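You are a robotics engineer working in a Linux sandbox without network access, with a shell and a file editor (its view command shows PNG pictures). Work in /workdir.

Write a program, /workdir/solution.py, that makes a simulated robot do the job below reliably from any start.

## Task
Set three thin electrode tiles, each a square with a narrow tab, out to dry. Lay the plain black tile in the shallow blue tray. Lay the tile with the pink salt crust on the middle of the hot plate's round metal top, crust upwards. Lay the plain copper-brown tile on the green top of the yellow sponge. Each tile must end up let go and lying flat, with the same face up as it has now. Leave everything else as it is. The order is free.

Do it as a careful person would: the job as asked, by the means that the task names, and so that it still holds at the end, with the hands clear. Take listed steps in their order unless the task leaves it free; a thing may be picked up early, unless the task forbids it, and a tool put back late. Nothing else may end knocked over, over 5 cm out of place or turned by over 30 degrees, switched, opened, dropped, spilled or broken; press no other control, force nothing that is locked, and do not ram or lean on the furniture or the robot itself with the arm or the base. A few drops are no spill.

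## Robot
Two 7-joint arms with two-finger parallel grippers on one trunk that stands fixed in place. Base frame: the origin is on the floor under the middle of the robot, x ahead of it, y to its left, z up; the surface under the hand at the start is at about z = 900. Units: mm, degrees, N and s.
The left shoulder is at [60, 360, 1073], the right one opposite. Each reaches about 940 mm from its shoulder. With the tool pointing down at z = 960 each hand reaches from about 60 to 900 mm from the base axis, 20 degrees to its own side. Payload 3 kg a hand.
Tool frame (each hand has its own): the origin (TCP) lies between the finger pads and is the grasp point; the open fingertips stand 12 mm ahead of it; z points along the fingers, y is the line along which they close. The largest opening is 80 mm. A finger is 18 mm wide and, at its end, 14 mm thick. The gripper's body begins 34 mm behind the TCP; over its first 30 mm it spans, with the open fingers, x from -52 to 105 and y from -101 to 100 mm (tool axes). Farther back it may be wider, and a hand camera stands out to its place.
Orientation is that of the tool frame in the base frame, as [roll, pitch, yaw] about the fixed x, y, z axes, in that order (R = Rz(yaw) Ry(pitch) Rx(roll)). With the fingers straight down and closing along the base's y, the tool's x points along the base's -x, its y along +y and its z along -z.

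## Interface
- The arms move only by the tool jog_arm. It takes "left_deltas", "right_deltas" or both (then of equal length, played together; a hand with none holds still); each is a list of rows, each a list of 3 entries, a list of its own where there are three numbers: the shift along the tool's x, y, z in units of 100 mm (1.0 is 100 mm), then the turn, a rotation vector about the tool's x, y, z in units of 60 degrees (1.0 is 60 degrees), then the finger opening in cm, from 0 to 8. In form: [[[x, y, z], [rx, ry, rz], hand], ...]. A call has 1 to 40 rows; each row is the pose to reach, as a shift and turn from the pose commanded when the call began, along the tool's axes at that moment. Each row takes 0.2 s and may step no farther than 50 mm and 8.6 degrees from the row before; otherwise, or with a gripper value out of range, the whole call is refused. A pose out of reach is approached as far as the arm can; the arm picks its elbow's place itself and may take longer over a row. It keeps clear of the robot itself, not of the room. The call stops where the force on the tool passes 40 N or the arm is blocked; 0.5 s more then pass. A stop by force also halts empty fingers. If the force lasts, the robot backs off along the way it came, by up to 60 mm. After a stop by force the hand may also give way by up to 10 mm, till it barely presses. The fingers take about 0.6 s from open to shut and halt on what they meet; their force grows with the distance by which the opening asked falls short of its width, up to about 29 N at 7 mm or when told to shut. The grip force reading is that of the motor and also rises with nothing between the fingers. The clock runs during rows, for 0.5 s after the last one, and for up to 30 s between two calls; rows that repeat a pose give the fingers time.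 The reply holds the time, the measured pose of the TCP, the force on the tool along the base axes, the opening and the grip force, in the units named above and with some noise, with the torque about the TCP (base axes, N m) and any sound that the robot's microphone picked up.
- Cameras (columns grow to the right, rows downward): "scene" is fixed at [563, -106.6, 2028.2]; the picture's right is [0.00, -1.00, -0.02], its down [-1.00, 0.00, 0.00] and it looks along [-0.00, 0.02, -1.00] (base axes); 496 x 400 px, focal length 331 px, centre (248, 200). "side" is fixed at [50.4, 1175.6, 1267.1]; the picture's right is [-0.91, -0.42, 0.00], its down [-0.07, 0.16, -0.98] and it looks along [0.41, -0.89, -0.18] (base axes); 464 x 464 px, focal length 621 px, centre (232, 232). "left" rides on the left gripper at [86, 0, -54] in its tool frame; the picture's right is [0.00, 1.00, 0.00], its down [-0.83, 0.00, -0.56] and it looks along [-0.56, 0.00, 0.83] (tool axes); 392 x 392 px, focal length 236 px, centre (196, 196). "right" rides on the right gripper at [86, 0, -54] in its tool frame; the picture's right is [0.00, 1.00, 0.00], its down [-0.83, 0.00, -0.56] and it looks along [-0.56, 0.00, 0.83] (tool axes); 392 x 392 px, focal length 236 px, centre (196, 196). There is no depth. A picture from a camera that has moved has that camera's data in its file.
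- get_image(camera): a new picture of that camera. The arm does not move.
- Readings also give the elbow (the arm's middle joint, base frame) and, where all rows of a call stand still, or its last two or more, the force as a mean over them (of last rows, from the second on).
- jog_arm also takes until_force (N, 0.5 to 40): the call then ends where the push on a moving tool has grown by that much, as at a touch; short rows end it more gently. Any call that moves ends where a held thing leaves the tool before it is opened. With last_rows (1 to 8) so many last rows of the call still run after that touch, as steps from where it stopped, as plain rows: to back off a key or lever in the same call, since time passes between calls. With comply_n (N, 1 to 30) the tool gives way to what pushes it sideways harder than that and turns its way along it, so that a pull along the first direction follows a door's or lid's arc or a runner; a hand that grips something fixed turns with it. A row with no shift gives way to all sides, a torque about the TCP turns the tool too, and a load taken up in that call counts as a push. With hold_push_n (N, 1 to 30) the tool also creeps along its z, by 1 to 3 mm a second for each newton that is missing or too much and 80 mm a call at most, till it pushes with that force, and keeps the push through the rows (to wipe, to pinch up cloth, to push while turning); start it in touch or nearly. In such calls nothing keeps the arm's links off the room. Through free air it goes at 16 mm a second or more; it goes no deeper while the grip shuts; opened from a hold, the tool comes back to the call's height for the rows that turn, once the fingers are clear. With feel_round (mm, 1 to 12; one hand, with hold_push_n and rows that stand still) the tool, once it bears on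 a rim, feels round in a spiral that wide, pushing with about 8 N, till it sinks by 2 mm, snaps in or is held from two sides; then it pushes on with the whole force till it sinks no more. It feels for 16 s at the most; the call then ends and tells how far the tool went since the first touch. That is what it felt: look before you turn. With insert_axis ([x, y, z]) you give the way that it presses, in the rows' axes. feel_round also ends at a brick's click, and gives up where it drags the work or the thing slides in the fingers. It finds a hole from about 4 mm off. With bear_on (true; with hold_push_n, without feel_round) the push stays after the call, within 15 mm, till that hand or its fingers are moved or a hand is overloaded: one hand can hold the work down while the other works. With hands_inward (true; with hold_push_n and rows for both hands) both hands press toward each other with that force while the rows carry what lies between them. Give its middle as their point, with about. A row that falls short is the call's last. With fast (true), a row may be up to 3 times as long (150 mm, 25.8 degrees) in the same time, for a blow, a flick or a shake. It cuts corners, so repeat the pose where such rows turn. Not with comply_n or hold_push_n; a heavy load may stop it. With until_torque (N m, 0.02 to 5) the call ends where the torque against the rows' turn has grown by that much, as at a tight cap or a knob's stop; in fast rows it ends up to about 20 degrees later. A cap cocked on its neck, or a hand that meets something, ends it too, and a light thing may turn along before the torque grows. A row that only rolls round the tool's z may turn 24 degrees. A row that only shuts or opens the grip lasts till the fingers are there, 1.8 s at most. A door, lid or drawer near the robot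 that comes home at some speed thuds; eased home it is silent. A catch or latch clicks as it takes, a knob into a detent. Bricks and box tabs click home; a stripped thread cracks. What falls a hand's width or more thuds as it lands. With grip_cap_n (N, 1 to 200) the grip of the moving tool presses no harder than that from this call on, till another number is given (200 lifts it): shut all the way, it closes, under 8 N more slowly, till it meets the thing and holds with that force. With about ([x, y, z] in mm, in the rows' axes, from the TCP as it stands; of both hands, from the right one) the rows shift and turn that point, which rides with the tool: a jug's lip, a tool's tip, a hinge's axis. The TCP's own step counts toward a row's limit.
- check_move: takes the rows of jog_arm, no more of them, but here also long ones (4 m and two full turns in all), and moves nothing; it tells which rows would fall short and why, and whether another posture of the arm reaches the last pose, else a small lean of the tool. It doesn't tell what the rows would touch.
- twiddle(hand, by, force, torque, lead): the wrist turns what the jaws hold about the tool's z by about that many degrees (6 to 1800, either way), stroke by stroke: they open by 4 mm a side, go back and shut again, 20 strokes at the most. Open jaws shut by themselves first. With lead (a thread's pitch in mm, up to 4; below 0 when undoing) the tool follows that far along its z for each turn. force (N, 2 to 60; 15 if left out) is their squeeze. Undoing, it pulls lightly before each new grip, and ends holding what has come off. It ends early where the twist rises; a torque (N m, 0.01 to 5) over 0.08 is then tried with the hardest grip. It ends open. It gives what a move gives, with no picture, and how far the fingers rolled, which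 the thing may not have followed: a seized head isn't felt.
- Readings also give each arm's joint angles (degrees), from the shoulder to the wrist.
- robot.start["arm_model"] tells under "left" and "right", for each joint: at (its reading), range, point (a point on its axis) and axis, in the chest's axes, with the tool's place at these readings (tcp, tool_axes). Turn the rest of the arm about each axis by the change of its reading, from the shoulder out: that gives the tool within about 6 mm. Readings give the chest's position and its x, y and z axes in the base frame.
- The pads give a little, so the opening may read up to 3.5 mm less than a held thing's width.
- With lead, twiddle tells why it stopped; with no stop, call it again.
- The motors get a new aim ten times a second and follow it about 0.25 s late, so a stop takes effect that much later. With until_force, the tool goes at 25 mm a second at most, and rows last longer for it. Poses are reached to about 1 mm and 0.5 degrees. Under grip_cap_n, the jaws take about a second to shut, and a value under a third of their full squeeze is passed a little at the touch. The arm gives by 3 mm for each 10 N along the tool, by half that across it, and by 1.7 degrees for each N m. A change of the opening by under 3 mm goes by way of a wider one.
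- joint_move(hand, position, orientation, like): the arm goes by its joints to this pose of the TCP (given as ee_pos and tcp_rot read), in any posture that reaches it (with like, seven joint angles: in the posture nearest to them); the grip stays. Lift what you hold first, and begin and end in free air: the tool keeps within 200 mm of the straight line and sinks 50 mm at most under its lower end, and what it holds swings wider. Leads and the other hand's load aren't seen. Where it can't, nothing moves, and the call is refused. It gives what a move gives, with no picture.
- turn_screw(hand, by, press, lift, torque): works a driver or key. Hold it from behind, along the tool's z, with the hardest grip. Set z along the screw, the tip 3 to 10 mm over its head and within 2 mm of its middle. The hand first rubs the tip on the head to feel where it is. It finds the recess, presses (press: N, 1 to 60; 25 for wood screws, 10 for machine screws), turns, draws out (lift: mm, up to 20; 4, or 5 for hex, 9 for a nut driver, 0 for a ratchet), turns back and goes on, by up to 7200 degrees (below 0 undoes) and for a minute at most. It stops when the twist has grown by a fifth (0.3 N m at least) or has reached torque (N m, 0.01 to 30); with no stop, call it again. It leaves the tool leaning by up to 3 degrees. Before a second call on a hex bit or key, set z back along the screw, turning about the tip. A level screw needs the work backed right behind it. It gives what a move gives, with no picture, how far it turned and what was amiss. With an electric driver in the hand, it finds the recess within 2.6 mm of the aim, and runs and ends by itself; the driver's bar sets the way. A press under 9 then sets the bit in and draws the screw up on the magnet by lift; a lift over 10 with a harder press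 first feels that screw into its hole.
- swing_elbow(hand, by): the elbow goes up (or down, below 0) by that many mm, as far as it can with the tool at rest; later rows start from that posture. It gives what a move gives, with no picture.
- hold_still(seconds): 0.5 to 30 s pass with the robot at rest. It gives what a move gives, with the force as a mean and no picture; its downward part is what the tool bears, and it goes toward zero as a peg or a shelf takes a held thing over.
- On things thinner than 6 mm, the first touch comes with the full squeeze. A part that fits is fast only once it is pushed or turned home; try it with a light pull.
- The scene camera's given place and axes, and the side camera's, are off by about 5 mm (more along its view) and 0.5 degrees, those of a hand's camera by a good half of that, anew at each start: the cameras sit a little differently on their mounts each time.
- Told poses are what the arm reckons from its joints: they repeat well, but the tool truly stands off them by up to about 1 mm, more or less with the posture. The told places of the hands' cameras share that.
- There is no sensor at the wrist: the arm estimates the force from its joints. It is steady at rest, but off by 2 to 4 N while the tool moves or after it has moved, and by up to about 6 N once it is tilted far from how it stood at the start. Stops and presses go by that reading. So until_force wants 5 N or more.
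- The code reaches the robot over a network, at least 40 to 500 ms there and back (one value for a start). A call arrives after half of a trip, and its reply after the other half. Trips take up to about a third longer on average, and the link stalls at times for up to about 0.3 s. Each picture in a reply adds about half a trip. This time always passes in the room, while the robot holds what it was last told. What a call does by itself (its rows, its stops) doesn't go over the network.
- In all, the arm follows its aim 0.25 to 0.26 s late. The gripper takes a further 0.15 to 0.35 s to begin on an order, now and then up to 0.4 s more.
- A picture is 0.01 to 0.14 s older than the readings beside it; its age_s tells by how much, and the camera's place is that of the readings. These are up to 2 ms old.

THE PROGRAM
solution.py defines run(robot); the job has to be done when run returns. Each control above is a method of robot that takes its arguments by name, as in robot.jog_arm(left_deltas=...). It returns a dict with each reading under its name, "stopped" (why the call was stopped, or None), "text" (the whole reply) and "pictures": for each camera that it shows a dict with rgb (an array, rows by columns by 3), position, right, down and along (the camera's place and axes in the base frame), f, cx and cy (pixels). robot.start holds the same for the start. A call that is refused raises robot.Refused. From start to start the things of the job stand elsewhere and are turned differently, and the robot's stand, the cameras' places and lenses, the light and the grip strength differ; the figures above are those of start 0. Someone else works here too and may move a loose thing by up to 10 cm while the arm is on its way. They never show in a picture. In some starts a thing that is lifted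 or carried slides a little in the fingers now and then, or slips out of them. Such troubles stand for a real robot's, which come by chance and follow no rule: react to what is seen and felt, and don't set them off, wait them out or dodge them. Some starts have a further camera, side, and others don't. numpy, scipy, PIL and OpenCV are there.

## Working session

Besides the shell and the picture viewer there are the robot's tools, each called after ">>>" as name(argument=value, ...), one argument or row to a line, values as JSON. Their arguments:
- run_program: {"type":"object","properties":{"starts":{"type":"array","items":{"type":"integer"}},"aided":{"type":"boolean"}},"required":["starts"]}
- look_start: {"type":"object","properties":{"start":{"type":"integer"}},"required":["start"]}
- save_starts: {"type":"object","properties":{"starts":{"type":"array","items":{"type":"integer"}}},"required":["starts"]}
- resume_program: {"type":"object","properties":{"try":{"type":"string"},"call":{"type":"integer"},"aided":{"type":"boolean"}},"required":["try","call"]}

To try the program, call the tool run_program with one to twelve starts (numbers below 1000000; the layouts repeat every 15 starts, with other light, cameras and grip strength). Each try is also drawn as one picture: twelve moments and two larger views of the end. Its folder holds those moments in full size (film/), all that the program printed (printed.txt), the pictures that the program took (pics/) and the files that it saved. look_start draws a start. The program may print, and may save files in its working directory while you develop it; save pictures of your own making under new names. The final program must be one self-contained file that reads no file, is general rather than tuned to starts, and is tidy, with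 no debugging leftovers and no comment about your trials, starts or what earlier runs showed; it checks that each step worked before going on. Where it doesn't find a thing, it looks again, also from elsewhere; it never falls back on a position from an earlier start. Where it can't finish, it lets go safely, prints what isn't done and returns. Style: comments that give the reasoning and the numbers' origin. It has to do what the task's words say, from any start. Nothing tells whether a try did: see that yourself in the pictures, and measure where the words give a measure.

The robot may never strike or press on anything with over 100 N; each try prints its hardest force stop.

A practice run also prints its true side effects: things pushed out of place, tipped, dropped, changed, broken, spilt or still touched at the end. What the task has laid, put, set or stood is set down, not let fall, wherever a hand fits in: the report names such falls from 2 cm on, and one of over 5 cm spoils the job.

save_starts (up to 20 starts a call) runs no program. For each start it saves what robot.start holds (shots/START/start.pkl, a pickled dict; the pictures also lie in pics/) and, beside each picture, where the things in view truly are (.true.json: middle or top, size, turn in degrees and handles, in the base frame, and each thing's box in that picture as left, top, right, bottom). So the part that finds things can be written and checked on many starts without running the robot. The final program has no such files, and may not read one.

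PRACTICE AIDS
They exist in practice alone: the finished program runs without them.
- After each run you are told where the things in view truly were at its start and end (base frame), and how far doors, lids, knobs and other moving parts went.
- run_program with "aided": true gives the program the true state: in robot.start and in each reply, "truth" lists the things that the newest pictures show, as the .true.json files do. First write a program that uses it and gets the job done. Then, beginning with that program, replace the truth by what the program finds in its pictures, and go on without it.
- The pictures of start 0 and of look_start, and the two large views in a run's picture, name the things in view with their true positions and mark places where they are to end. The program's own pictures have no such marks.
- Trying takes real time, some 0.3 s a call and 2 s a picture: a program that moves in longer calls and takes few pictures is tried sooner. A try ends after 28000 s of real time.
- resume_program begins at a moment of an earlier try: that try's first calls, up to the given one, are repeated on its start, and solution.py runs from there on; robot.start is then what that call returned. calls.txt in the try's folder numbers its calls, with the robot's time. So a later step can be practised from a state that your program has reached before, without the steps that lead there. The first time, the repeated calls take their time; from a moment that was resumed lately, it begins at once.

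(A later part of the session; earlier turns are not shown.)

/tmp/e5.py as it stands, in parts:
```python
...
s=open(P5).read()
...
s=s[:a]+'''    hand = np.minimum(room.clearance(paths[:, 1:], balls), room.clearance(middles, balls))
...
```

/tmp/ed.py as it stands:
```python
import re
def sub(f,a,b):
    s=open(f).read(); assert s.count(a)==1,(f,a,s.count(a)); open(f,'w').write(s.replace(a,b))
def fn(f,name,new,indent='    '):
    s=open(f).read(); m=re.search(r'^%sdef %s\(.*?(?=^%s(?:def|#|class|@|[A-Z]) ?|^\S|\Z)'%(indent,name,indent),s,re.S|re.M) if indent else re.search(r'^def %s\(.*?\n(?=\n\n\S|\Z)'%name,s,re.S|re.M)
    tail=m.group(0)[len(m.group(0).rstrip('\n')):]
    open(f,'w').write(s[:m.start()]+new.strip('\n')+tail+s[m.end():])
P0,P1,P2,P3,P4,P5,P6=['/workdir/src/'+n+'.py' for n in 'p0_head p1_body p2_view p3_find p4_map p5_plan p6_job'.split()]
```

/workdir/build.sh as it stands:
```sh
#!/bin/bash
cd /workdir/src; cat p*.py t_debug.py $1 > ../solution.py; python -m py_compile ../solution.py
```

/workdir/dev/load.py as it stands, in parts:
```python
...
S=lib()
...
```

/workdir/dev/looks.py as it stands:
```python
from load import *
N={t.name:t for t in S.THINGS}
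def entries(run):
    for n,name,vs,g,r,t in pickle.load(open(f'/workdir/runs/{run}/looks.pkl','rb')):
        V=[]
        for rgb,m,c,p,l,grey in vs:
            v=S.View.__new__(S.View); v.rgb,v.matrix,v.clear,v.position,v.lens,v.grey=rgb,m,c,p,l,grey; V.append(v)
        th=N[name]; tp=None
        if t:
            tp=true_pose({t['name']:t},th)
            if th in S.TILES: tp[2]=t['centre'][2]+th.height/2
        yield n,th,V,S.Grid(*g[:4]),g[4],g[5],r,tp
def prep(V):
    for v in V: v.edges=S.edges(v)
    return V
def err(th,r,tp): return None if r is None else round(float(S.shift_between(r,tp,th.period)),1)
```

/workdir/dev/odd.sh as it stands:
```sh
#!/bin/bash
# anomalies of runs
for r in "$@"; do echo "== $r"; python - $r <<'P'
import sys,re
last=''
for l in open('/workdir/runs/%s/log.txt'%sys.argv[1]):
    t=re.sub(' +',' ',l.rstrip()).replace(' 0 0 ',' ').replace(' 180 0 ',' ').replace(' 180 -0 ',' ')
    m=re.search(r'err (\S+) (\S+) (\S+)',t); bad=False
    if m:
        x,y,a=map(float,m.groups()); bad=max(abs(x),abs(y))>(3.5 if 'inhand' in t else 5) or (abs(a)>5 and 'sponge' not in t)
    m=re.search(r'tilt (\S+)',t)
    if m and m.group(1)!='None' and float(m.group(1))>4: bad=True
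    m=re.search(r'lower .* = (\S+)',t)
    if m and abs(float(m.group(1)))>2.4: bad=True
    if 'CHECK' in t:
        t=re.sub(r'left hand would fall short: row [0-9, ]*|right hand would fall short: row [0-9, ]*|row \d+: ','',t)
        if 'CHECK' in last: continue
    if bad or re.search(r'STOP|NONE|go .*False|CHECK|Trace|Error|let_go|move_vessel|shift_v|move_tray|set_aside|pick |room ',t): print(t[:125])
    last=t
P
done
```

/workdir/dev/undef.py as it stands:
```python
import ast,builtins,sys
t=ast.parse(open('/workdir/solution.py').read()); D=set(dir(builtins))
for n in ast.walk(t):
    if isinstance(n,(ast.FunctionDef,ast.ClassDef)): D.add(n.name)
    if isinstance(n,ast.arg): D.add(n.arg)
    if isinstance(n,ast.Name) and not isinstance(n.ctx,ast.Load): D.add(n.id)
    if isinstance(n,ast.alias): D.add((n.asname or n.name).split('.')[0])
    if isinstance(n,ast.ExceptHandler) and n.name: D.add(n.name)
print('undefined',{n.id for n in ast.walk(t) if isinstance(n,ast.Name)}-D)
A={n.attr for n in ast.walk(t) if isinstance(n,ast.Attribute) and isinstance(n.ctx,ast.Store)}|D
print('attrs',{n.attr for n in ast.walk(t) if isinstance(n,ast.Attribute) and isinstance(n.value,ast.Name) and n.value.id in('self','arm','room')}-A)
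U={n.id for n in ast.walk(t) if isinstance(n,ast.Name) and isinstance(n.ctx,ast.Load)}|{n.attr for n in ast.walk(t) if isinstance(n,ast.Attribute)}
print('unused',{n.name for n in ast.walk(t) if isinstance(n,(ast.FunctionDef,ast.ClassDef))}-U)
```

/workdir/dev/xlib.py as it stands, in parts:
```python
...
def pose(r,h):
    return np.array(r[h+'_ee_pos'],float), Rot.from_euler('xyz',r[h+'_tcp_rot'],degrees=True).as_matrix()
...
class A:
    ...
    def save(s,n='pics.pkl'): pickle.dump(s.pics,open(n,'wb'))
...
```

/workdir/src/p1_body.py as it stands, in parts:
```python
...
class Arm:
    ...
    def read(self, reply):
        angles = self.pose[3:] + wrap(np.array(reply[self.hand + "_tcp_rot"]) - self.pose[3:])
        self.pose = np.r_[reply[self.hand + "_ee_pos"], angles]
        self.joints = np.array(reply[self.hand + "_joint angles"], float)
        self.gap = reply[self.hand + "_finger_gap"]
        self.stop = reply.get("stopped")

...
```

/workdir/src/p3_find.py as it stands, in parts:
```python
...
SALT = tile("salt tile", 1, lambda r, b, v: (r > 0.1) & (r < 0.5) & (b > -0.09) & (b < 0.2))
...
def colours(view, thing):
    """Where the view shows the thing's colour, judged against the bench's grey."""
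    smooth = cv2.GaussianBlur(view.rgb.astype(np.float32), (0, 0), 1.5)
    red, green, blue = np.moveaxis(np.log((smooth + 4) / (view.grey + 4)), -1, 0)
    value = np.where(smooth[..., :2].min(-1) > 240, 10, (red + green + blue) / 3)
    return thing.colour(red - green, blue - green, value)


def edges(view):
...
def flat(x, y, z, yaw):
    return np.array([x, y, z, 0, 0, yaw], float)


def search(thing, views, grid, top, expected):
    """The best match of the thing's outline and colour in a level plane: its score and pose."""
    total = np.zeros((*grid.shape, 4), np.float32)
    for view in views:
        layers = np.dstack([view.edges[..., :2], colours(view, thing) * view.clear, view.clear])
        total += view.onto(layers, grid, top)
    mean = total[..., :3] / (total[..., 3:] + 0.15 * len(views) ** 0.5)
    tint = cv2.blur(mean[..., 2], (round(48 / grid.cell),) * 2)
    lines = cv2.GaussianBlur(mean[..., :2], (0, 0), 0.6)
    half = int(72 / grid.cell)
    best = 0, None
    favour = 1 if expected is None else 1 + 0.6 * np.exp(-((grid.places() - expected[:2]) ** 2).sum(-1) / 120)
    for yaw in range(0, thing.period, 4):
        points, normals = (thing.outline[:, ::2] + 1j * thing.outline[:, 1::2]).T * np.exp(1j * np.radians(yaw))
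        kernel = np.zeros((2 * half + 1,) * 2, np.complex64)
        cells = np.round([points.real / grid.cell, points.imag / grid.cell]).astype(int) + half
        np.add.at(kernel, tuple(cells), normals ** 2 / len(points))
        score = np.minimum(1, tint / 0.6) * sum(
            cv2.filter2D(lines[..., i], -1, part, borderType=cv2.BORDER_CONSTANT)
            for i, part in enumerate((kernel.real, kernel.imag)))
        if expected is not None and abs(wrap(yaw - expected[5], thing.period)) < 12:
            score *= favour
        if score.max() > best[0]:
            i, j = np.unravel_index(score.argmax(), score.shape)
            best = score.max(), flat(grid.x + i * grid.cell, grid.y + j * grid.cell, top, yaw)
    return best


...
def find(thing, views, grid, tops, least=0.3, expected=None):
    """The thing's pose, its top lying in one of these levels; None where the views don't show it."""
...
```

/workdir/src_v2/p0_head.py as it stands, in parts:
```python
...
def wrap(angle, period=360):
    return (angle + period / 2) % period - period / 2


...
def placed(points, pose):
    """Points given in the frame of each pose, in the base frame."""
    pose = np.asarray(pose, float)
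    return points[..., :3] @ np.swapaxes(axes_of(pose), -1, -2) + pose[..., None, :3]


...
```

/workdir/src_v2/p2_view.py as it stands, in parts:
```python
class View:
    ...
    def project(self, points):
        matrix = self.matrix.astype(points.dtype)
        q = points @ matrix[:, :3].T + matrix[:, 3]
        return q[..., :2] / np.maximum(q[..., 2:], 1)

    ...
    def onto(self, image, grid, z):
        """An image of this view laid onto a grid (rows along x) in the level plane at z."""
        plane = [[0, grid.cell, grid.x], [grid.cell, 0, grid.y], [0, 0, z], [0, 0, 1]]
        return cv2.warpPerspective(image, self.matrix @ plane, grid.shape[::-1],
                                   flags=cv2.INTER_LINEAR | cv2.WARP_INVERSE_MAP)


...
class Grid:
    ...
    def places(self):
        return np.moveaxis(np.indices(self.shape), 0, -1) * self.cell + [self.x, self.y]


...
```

>>> run_program(
  starts=[45,32,35,37,38],
  aided=true,
)

```text
start 45: the program ran to its end; ended at 693 s after 342 calls; force stops 0; side effects: none; picture: runs/022_start45/film.png
truly, at the start (base frame, mm): graphite electrode middle [812.0, -112.0, 901.0], turned -32.0 degrees; parts tray middle [446.0, 138.0, 911.0], turned 12.0 degrees; salt-crusted titanium electrode middle [677.0, 87.0, 900.0], turned -98.0 degrees; hot plate top [730.0, 400.0, 980.0], turned -90.0 degrees; copper electrode middle [381.0, -12.0, 900.0], turned -13.0 degrees; sponge middle [579.0, -477.0, 916.0]; red screw cap middle [650.0, -250.0, 971.0], turned -90.0 degrees; bench scale tare button middle [661.0, 176.0, 919.0], slid to -0.0 (shut 0.0, open 2.0); white screw cap middle [640.0, -308.0, 971.0], turned -90.0 degrees; yellow screw cap middle [655.0, -175.0, 971.0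], turned -90.0 degrees; red buffer jar middle [650.0, -250.0, 937.0], turned -90.0 degrees; bench scale middle [735.0, 225.0, 909.0], turned -90.0 degrees; heat knob middle [626.0, 360.0, 932.0], turned to 0.0 degrees (shut 0.0, open 270.0); sample jar middle [640.0, -308.0, 937.0], turned -90.0 degrees; yellow buffer jar middle [655.0, -175.0, 937.0], turned -90.0 degrees; thumb nut middle [645.0, -80.0, 933.0], turned -90.0 degrees
truly, at the end (base frame, mm): graphite electrode middle [444.0, 137.0, 905.0], turned -78.0 degrees; parts tray middle [446.0, 138.0, 911.0], turned 12.0 degrees; salt-crusted titanium electrode middle [723.0, 399.0, 980.0], turned -83.0 degrees; hot plate top [730.0, 400.0, 980.0], turned -90.0 degrees; copper electrode middle [575.0, -478.0, 933.0], turned -95.0 degrees; sponge middle [579.0, -477.0, 916.0]; green test lead middle [586.0, -767.0, 1095.0]; tube clamp lever middle [424.0, -885.0, 1010.0], turned to -0.0 degrees (shut 0.0, open 70.0)
truly, parts that move: bench scale tare button slides from 0 (shut) to 2 (open) mm: -0 at the start, -0 to -0 on the way, -0 at the end; heat knob turns from 0 (shut) to 270 (open) degrees: 0 at the start, 0 to 0 on the way, 0 at the end; bath time knob turns from 0 (shut) to 270 (open) degrees: 0 at the start, 0 to 0 on the way, 0 at the end; bath start key slides from 0 (shut) to 2 (open) mm: -0 at the start, -0 to -0 on the way, -0 at the end; current knob turns from 0 (shut) to 270 (open) degrees: 0 at the start, 0 to 0 on the way, 0 at the end; meter power key slides from 0 (shut) to 2 (open) mm: -0 at the start, -0 to -0 on the way, -0 at the end; supply power switch turns from -12 (shut) to 12 (open) degrees: -12 at the start, -12 to -12 on the way, -12 at the end; calibration key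 slides from 0 (shut) to 2 (open) mm: -0 at the start, -0 to -0 on the way, -0 at the end

start 32: the program ran to its end; ended at 709 s after 339 calls; force stops 0; side effects: none; picture: runs/022_start32/film.png
truly, at the start (base frame, mm): graphite electrode middle [772.0, 45.0, 901.0], turned 92.0 degrees; parts tray middle [434.0, 264.0, 911.0], turned -116.0 degrees; salt-crusted titanium electrode middle [627.0, 137.0, 900.0], turned -98.0 degrees; hot plate top [680.0, 450.0, 980.0], turned -90.0 degrees; copper electrode middle [415.0, -92.0, 900.0], turned -23.0 degrees; sponge middle [409.0, -379.0, 916.0]; yellow screw cap middle [605.0, -125.0, 971.0], turned -90.0 degrees; red screw cap middle [600.0, -200.0, 971.0], turned -90.0 degrees; meter probe middle [685.0, -274.0, 985.0], turned -90.0 degrees; white screw cap middle [590.0, -258.0, 971.0], turned -90.0 degrees; yellow buffer jar middle [605.0, -125.0, 937.0], turned -90.0 degrees; red buffer jar middle [600.0, -200.0, 937.0], turned -90.0 degrees; thumb nut middle [595.0, -30.0, 933.0], turned -90.0 degrees; sample jar middle [590.0, -258.0, 937.0], turned -90.0 degrees; thumb nut middle [675.0, -30.0, 933.0], turned -90.0 degrees; tube fitting middle [635.0, -40.0, 912.0], turned -90.0 degrees
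truly, at the end (base frame, mm): graphite electrode middle [433.0, 262.0, 905.0], turned 154.0 degrees; parts tray middle [434.0, 264.0, 911.0], turned -116.0 degrees; salt-crusted titanium electrode middle [674.0, 451.0, 980.0], turned -87.0 degrees; hot plate top [680.0, 450.0, 980.0], turned -90.0 degrees; copper electrode middle [413.0, -384.0, 933.0], turned 29.0 degrees; sponge middle [409.0, -379.0, 916.0]; green test lead middle [536.0, -717.0, 1095.0]; tube clamp lever middle [374.0, -835.0, 1010.0], turned to -0.0 degrees (shut 0.0, open 70.0); flow cell middle [400.0, -947.0, 1143.0], turned -90.0 degrees; pump track shoe middle [384.0, -895.0, 995.0], slid to -0.0 (shut 0.0, open 6.0); pump speed knob middle [438.0, -916.0, 1041.0], turned to 135.0 degrees (shut 0.0, open 270.0); pump rotor middle [387.0, -894.0, 962.0], turned to 0.0 degrees (shut 0.0, open 360.0); peristaltic pump middle [464.0, -870.0, 982.0], turned -73.0 degrees
truly, parts that move: bench scale tare button slides from 0 (shut) to 2 (open) mm: -0 at the start, -0 to -0 on the way, -0 at the end; heat knob turns from 0 (shut) to 270 (open) degrees: 0 at the start, 0 to 0 on the way, 0 at the end; bath time knob turns from 0 (shut) to 270 (open) degrees: 0 at the start, 0 to 0 on the way, 0 at the end; bath start key slides from 0 (shut) to 2 (open) mm: -0 at the start, -0 to -0 on the way, -0 at the end; current knob turns from 0 (shut) to 270 (open) degrees: 0 at the start, 0 to 0 on the way, 0 at the end; calibration key slides from 0 (shut) to 2 (open) mm: -0 at the start, -0 to -0 on the way, -0 at the end; meter power key slides from 0 (shut) to 2 (open) mm: -0 at the start, -0 to -0 on the way, -0 at the end; supply power switch turns from -12 (shut) to 12 (open) degrees: -12 at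 the start, -12 to -12 on the way, -12 at the end

start 35: the program ran to its end; ended at 662 s after 335 calls; force stops 0; side effects: none; picture: runs/022_start35/film.png
truly, at the start (base frame, mm): graphite electrode middle [798.0, -72.0, 901.0], turned -163.0 degrees; parts tray middle [492.0, 287.0, 911.0], turned -173.0 degrees; salt-crusted titanium electrode middle [677.0, 87.0, 900.0], turned -98.0 degrees; hot plate top [730.0, 400.0, 980.0], turned -90.0 degrees; copper electrode middle [422.0, -5.0, 900.0], turned -103.0 degrees; sponge middle [467.0, -444.0, 916.0]; red screw cap middle [650.0, -250.0, 971.0], turned -90.0 degrees; yellow screw cap middle [655.0, -175.0, 971.0], turned -90.0 degrees; white screw cap middle [640.0, -308.0, 971.0], turned -90.0 degrees; red buffer jar middle [650.0, -250.0, 937.0], turned -90.0 degrees; yellow buffer jar middle [655.0, -175.0, 937.0], turned -90.0 degrees; meter probe middle [735.0, -324.0, 985.0], turned -90.0 degrees; sample jar middle [640.0, -308.0, 937.0], turned -90.0 degrees; thumb nut middle [645.0, -80.0, 933.0], turned -90.0 degrees; bench scale tare button middle [661.0, 176.0, 919.0], slid to -0.0 (shut 0.0, open 2.0); heat knob middle [626.0, 360.0, 932.0], turned to 0.0 degrees (shut 0.0, open 270.0)
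truly, at the end (base frame, mm): graphite electrode middle [493.0, 288.0, 905.0], turned -83.0 degrees; parts tray middle [492.0, 287.0, 911.0], turned -173.0 degrees; salt-crusted titanium electrode middle [722.0, 404.0, 980.0], turned -96.0 degrees; hot plate top [730.0, 400.0, 980.0], turned -90.0 degrees; copper electrode middle [465.0, -436.0, 933.0], turned -169.0 degrees; sponge middle [467.0, -444.0, 916.0]; green test lead middle [586.0, -767.0, 1095.0]; tube clamp lever middle [424.0, -885.0, 1010.0], turned to -0.0 degrees (shut 0.0, open 70.0); flow cell middle [450.0, -997.0, 1143.0], turned -90.0 degrees
truly, parts that move: bench scale tare button slides from 0 (shut) to 2 (open) mm: -0 at the start, -0 to -0 on the way, -0 at the end; heat knob turns from 0 (shut) to 270 (open) degrees: 0 at the start, 0 to 0 on the way, 0 at the end; bath time knob turns from 0 (shut) to 270 (open) degrees: 0 at the start, 0 to 0 on the way, 0 at the end; bath start key slides from 0 (shut) to 2 (open) mm: -0 at the start, -0 to -0 on the way, -0 at the end; current knob turns from 0 (shut) to 270 (open) degrees: 0 at the start, 0 to 0 on the way, 0 at the end; meter power key slides from 0 (shut) to 2 (open) mm: -0 at the start, -0 to -0 on the way, -0 at the end; supply power switch turns from -12 (shut) to 12 (open) degrees: -12 at the start, -12 to -12 on the way, -12 at the end; calibration key slides from 0 (shut) to 2 (open) mm: -0 at the start, -0 to -0 on the way, -0 at the end

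start 37: the program ran to its end; ended at 718 s after 357 calls; force stops 0; side effects: none; picture: runs/022_start37/film.png
truly, at the start (base frame, mm): graphite electrode middle [697.0, -127.0, 901.0], turned 152.0 degrees; parts tray middle [366.0, 57.0, 911.0], turned 48.0 degrees; salt-crusted titanium electrode middle [627.0, 138.0, 900.0], turned -98.0 degrees; hot plate top [680.0, 450.0, 980.0], turned -90.0 degrees; copper electrode middle [502.0, 6.0, 900.0], turned -108.0 degrees; sponge middle [400.0, -427.0, 916.0]; white screw cap middle [590.0, -258.0, 971.0], turned -90.0 degrees; red screw cap middle [600.0, -200.0, 971.0], turned -90.0 degrees; meter probe middle [685.0, -274.0, 985.0], turned -90.0 degrees; sample jar middle [590.0, -258.0, 937.0], turned -90.0 degrees; red buffer jar middle [600.0, -200.0, 937.0], turned -90.0 degrees; yellow screw cap middle [605.0, -125.0, 971.0], turned -90.0 degrees; meter power key middle [645.0, -325.0, 934.0], slid to -0.0 (shut 0.0, open 2.0); calibration key middle [645.0, -375.0, 934.0], slid to -0.0 (shut 0.0, open 2.0); yellow buffer jar middle [605.0, -125.0, 937.0], turned -90.0 degrees; acidity meter middle [685.0, -330.0, 940.0], turned -90.0 degrees
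truly, at the end (base frame, mm): graphite electrode middle [366.0, 57.0, 905.0], turned 137.0 degrees; parts tray middle [366.0, 57.0, 911.0], turned 48.0 degrees; salt-crusted titanium electrode middle [673.0, 451.0, 980.0], turned -83.0 degrees; hot plate top [680.0, 450.0, 980.0], turned -90.0 degrees; copper electrode middle [405.0, -433.0, 933.0], turned 33.0 degrees; sponge middle [400.0, -427.0, 916.0]; green test lead middle [536.0, -717.0, 1095.0]; tube clamp lever middle [374.0, -835.0, 1010.0], turned to -0.0 degrees (shut 0.0, open 70.0); flow cell middle [401.0, -947.0, 1143.0], turned -90.0 degrees; pump track shoe middle [384.0, -895.0, 995.0], slid to -0.0 (shut 0.0, open 6.0); pump speed knob middle [438.0, -916.0, 1041.0], turned to 135.0 degrees (shut 0.0, open 270.0); pump rotor middle [387.0, -894.0, 962.0], turned to 0.0 degrees (shut 0.0, open 360.0); peristaltic pump middle [464.0, -870.0, 982.0], turned -73.0 degrees
truly, parts that move: meter power key slides from 0 (shut) to 2 (open) mm: -0 at the start, -0 to -0 on the way, -0 at the end; calibration key slides from 0 (shut) to 2 (open) mm: -0 at the start, -0 to -0 on the way, -0 at the end; heat knob turns from 0 (shut) to 270 (open) degrees: 0 at the start, 0 to 0 on the way, 0 at the end; bench scale tare button slides from 0 (shut) to 2 (open) mm: -0 at the start, -0 to -0 on the way, -0 at the end; bath time knob turns from 0 (shut) to 270 (open) degrees: 0 at the start, 0 to 0 on the way, 0 at the end; bath start key slides from 0 (shut) to 2 (open) mm: -0 at the start, -0 to -0 on the way, -0 at the end; supply power switch turns from -12 (shut) to 12 (open) degrees: -12 at the start, -12 to -12 on the way, -12 at the end; current knob turns from 0 (shut) to 270 (open) degrees: 0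 at the start, 0 to 0 on the way, 0 at the end

start 38: the program ran to its end; ended at 670 s after 334 calls; force stops 0; side effects: none; picture: runs/022_start38/film.png
truly, at the start (base frame, mm): graphite electrode middle [733.0, -71.0, 901.0], turned -101.0 degrees; parts tray middle [453.0, 4.0, 911.0], turned -176.0 degrees; salt-crusted titanium electrode middle [577.0, 38.0, 900.0], turned -98.0 degrees; hot plate top [630.0, 350.0, 980.0], turned -90.0 degrees; copper electrode middle [415.0, -180.0, 900.0], turned 29.0 degrees; sponge middle [446.0, -449.0, 916.0]; bench scale middle [635.0, 175.0, 909.0], turned -90.0 degrees; red screw cap middle [550.0, -300.0, 971.0], turned -90.0 degrees; yellow screw cap middle [555.0, -225.0, 971.0], turned -90.0 degrees; white screw cap middle [540.0, -358.0, 971.0], turned -90.0 degrees; hot plate middle [623.0, 350.0, 940.0], turned -90.0 degrees; bench scale tare button middle [561.0, 126.0, 919.0], slid to -0.0 (shut 0.0, open 2.0); heat knob middle [526.0, 310.0, 932.0], turned to 0.0 degrees (shut 0.0, open 270.0); blue bottle cap middle [810.0, 50.0, 1040.0], turned -175.0 degrees; meter probe middle [635.0, -374.0, 985.0], turned -90.0 degrees; measuring cylinder middle [850.0, 160.0, 1025.0], turned -90.0 degrees
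truly, at the end (base frame, mm): graphite electrode middle [450.0, 4.0, 905.0], turned -86.0 degrees; parts tray middle [452.0, 5.0, 911.0], turned -175.0 degrees; salt-crusted titanium electrode middle [620.0, 349.0, 980.0], turned -89.0 degrees; hot plate top [630.0, 350.0, 980.0], turned -90.0 degrees; copper electrode middle [441.0, -444.0, 933.0], turned -123.0 degrees; sponge middle [446.0, -449.0, 916.0]; green test lead middle [486.0, -817.0, 1095.0]; green banana plug middle [577.0, -652.0, 1025.0], turned -90.0 degrees; counter zero key middle [550.0, -692.0, 983.0], slid to -0.0 (shut 0.0, open 2.0); yellow banana plug middle [595.0, -690.0, 1025.0], turned -90.0 degrees; flow cell middle [351.0, -1047.0, 1143.0], turned -90.0 degrees; current knob middle [541.0, -680.0, 936.0], turned to 0.0 degrees (shut 0.0, open 270.0); output key middle [550.0, -624.0, 936.0], slid to -0.0 (shut 0.0, open 2.0)
truly, parts that move: bench scale tare button slides from 0 (shut) to 2 (open) mm: -0 at the start, -0 to -0 on the way, -0 at the end; heat knob turns from 0 (shut) to 270 (open) degrees: 0 at the start, 0 to 0 on the way, 0 at the end; bath time knob turns from 0 (shut) to 270 (open) degrees: 0 at the start, 0 to 0 on the way, 0 at the end; current knob turns from 0 (shut) to 270 (open) degrees: 0 at the start, 0 to 0 on the way, 0 at the end; bath start key slides from 0 (shut) to 2 (open) mm: -0 at the start, -0 to -0 on the way, -0 at the end; calibration key slides from 0 (shut) to 2 (open) mm: -0 at the start, -0 to -0 on the way, -0 at the end; meter power key slides from 0 (shut) to 2 (open) mm: -0 at the start, -0 to -0 on the way, -0 at the end; supply power switch turns from -12 (shut) to 12 (open) degrees: -12 at the start, -12 to -12 on the way, -12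 at the end
```

```bash
cd /workdir; sort -n /tmp/mem.txt | tail -1; dev/odd.sh $(cd runs; ls -d 022_*) | grep -v " room \|pick . \(copper\|salt\) grip10/6\|black grip10/0" | cut -c1-120
```

```text
2446
== 022_start32
 398 find salt 1 #67 0.19 0.86 [331 96 901 185] err -14.3 -0.6 0.1 z900.0
 400 find salt 1 #68 0.45 0.71 [332 98 901 187] err -12.8 0.9 2.3 z900.0
 506 pick l black grip62/0 [16 0 10 180 -4 180]
 529 set_aside l
== 022_start35
 345 find salt 1 #66 0.10 NONE
 446 pick r black grip62/0 [-0 -19 11 180 -16 270]
 481 set_aside r
== 022_start37
 510 pick r black grip62/0 [0 19 10 180 -3 90]
 543 set_aside r
== 022_start38
 281 move_tray 160 20
 362 find salt 1 #67 0.21 0.84 [504 39 901 263] err 0.2 -3.0 89.9 z900.0
== 022_start45
 253 inhand err -4.2 1.0 0.1 z1031.0 exp z1030.8 tilt 0 gap 8.7
 310 find salt 1 #61 0.33 0.79 [620 118 901 178] err 10.5 -1.7 -0.6 z900.0
 399 find salt 1 #73 0.13 0.73 [384 43 901 181] err -10.4 0.6 0.8 z900.0
 478 pick r black grip62/0 [-0 -19 9 180 -1 270]
 514 set_aside r
```

```bash
cd /workdir; cat > /tmp/x.py <<'E'
import sys; sys.path.insert(0,'/workdir/dev')
from looks import *
ims=[]
for run,ns in (('022_start32',(67,68)),('022_start45',(61,73)),('022_start35',(66,)),('022_start38',(67,))):
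    for n,th,V,g,tops,a,r,tp in entries(run):
        if n in ns and len(V)==1:
            im=V[0].rgb.copy(); im[V[0].clear==0]//=2
            for p,c in((tp,(0,255,0)),(r,(255,0,0))):
                if p is not None:
                    for u in V[0].project(S.placed(np.pad(np.array(th.corners,float),((0,0),(0,1))),p)): cv2.circle(im,tuple(u.round().astype(int).tolist()),2,c,-1)
            ims.append(im[20:330])
save(np.vstack([np.hstack(ims[:3]),np.hstack(ims[3:])]))
E
python /tmp/x.py
```

```text
(no output)
```

View /tmp/a.png

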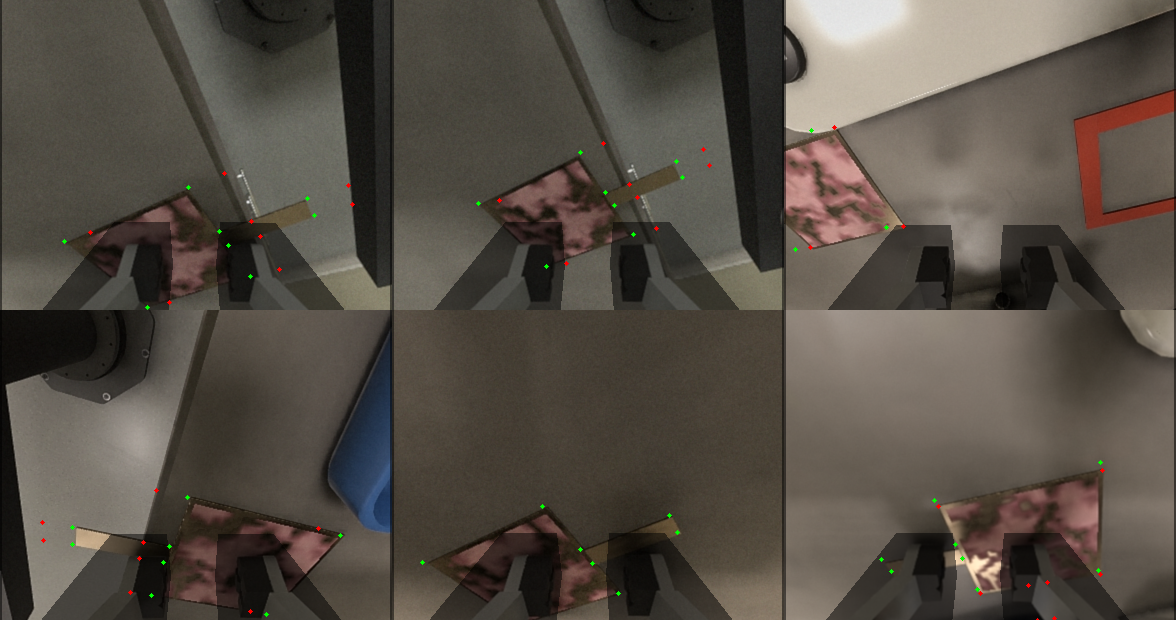

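View /workdir/runs/022_start38/film.png

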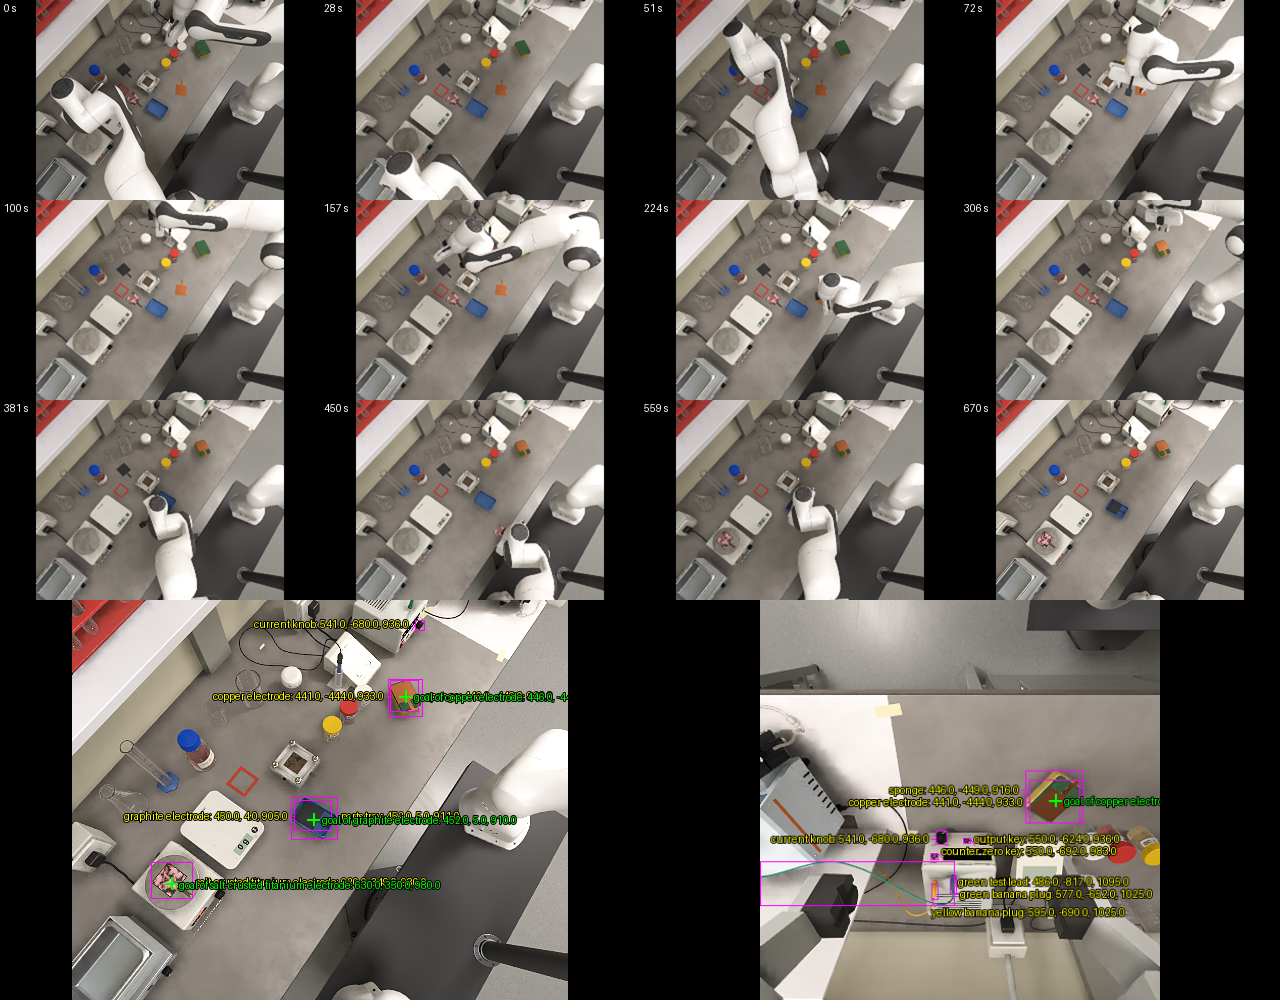

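```bash
cd /workdir; cat > /tmp/e7.py <<'E'
exec(open('/tmp/ed.py').read())
fn(P3,'search','''
def search(thing, views, grid, top, expected):
    """The best match of the thing's outline and colour in a level plane: its score and pose."""
    total = np.zeros((*grid.shape, 4), np.float32)
    for view in views:
        layers = np.dstack([view.edges[..., :2], colours(view, thing) * view.clear, view.clear])
        total += view.onto(layers, grid, top)
    mean = total[..., :3] / (total[..., 3:] + 0.15 * len(views) ** 0.5)
    tint = np.minimum(1, cv2.blur(mean[..., 2], (round(48 / grid.cell),) * 2) / 0.6)
    lines = cv2.GaussianBlur(mean[..., :2], (0, 0), 0.6)
    half = int(80 / grid.cell)

    def mean_along(image, points, weights):
        kernel = np.zeros((2 * half + 1,) * 2, np.float32)
        np.add.at(kernel, tuple(np.round([points.real / grid.cell, points.imag / grid.cell]).astype(int) + half), weights)
        return cv2.filter2D(image, -1, kernel / len(points), borderType=cv2.BORDER_CONSTANT)

    best = 0, None
    for yaw in range(0, thing.period, 4):
        points, normals = (thing.outline[:, ::2] + 1j * thing.outline[:, 1::2]).T * np.exp(1j * np.radians(yaw))
        score = tint * (mean_along(lines[..., 0], points, (normals ** 2).real)
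                        + mean_along(lines[..., 1], points, (normals ** 2).imag))
        if thing is SALT:
            score *= (1 - SP * mean_along(mean[..., 2], points + 4 * normals, 1)).clip(0.5)
        if expected is not None and abs(wrap(yaw - expected[5], thing.period)) < 12:
            apart = ((grid.places() - expected[:2]) ** 2).sum(-1)
            score *= 1 + FA * np.exp(-apart / 30 ** 2) + FB * np.exp(-apart / 10 ** 2)
        if score.max() > best[0]:
            i, j = np.unravel_index(score.argmax(), score.shape)
            best = score.max(), flat(grid.x + i * grid.cell, grid.y + j * grid.cell, top, yaw)
    return best
''','')
E
python /tmp/e7.py; cat > /tmp/x.py <<'E'
import sys; sys.path.insert(0,'/workdir/dev')
from looks import *
E=[]
for run in sorted(glob.glob('/workdir/runs/02[012]_*/looks.pkl')):
    run=run.split('/')[3]
    for n,th,V,g,tops,a,r,tp in entries(run):
        if len(V)==1 and tp is not None and th in (S.SALT,S.SPONGE) : E.append((run[-2:],n,th,prep(V),g,tops,a,tp))
print(len(E))
for S.SP,S.FA,S.FB in ((0,0,.6),(0,.45,.15),(3,.45,.15),(3,.35,.25)):
    out=[];sc=[]
    for run,n,th,V,g,tops,a,tp in E:
        e=S.flat(g.x+g.shape[0],g.y+g.shape[1],tops[0],tp[5]+2); q=S.find(th,V,g,tops,0.1 if a and a[0]<.2 else .25,e); e1=err(th,q,tp)
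        if e1 is None or e1>6: out.append('%s:%s#%d %s(d%.0f)'%(run,th.name[:2],n,e1,np.hypot(*(e-tp)[:2])))
    print(S.SP,S.FA,S.FB,len(out),*out)
E
python /tmp/x.py
```

```text
240
0 0 0.6 15 36:sa#97 None(d101) 36:sa#108 6.1(d24) 36:sa#112 66.8(d21) 36:sa#115 7.4(d3) 40:sa#77 124.5(d20) 44:sa#105 64.0(d14) 44:sa#109 9.9(d12) 44:sa#129 64.8(d17) 32:sa#67 14.3(d16) 32:sa#68 14.4(d13) 32:sa#69 7.5(d13) 35:sa#66 None(d28) 38:sa#67 66.0(d24) 45:sa#61 11.1(d93) 45:sa#73 11.1(d17)
0 0.45 0.15 6 36:sa#97 None(d101) 36:sa#108 6.1(d24) 36:sa#115 7.4(d3) 32:sa#67 14.3(d16) 37:sp#57 6.2(d1) 45:sa#61 11.1(d93)
3 0.45 0.15 6 36:sa#97 None(d101) 36:sa#108 6.1(d24) 36:sa#115 7.4(d3) 32:sa#67 14.6(d16) 37:sp#57 6.2(d1) 45:sa#61 11.1(d93)
3 0.35 0.25 6 36:sa#97 None(d101) 36:sa#108 6.1(d24) 36:sa#115 7.4(d3) 32:sa#67 14.6(d16) 37:sp#57 6.2(d1) 45:sa#61 11.1(d93)
```

```bash
cd /workdir; cat > /tmp/e8.py <<'E'
exec(open('/tmp/ed.py').read())
sub(P3,'''        if thing is SALT:
            score *= (1 - SP * mean_along(mean[..., 2], points + 4 * normals, 1)).clip(0.5)
''','')
sub(P3,'FA * np','0.45 * np'); sub(P3,'FB * np','0.15 * np'); sub(P3,'int(80 / grid','int(72 / grid')
E
python /tmp/e8.py; ./build.sh; python dev/undef.py
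```

```text
undefined set()
attrs set()
unused {'__getattr__'}
```

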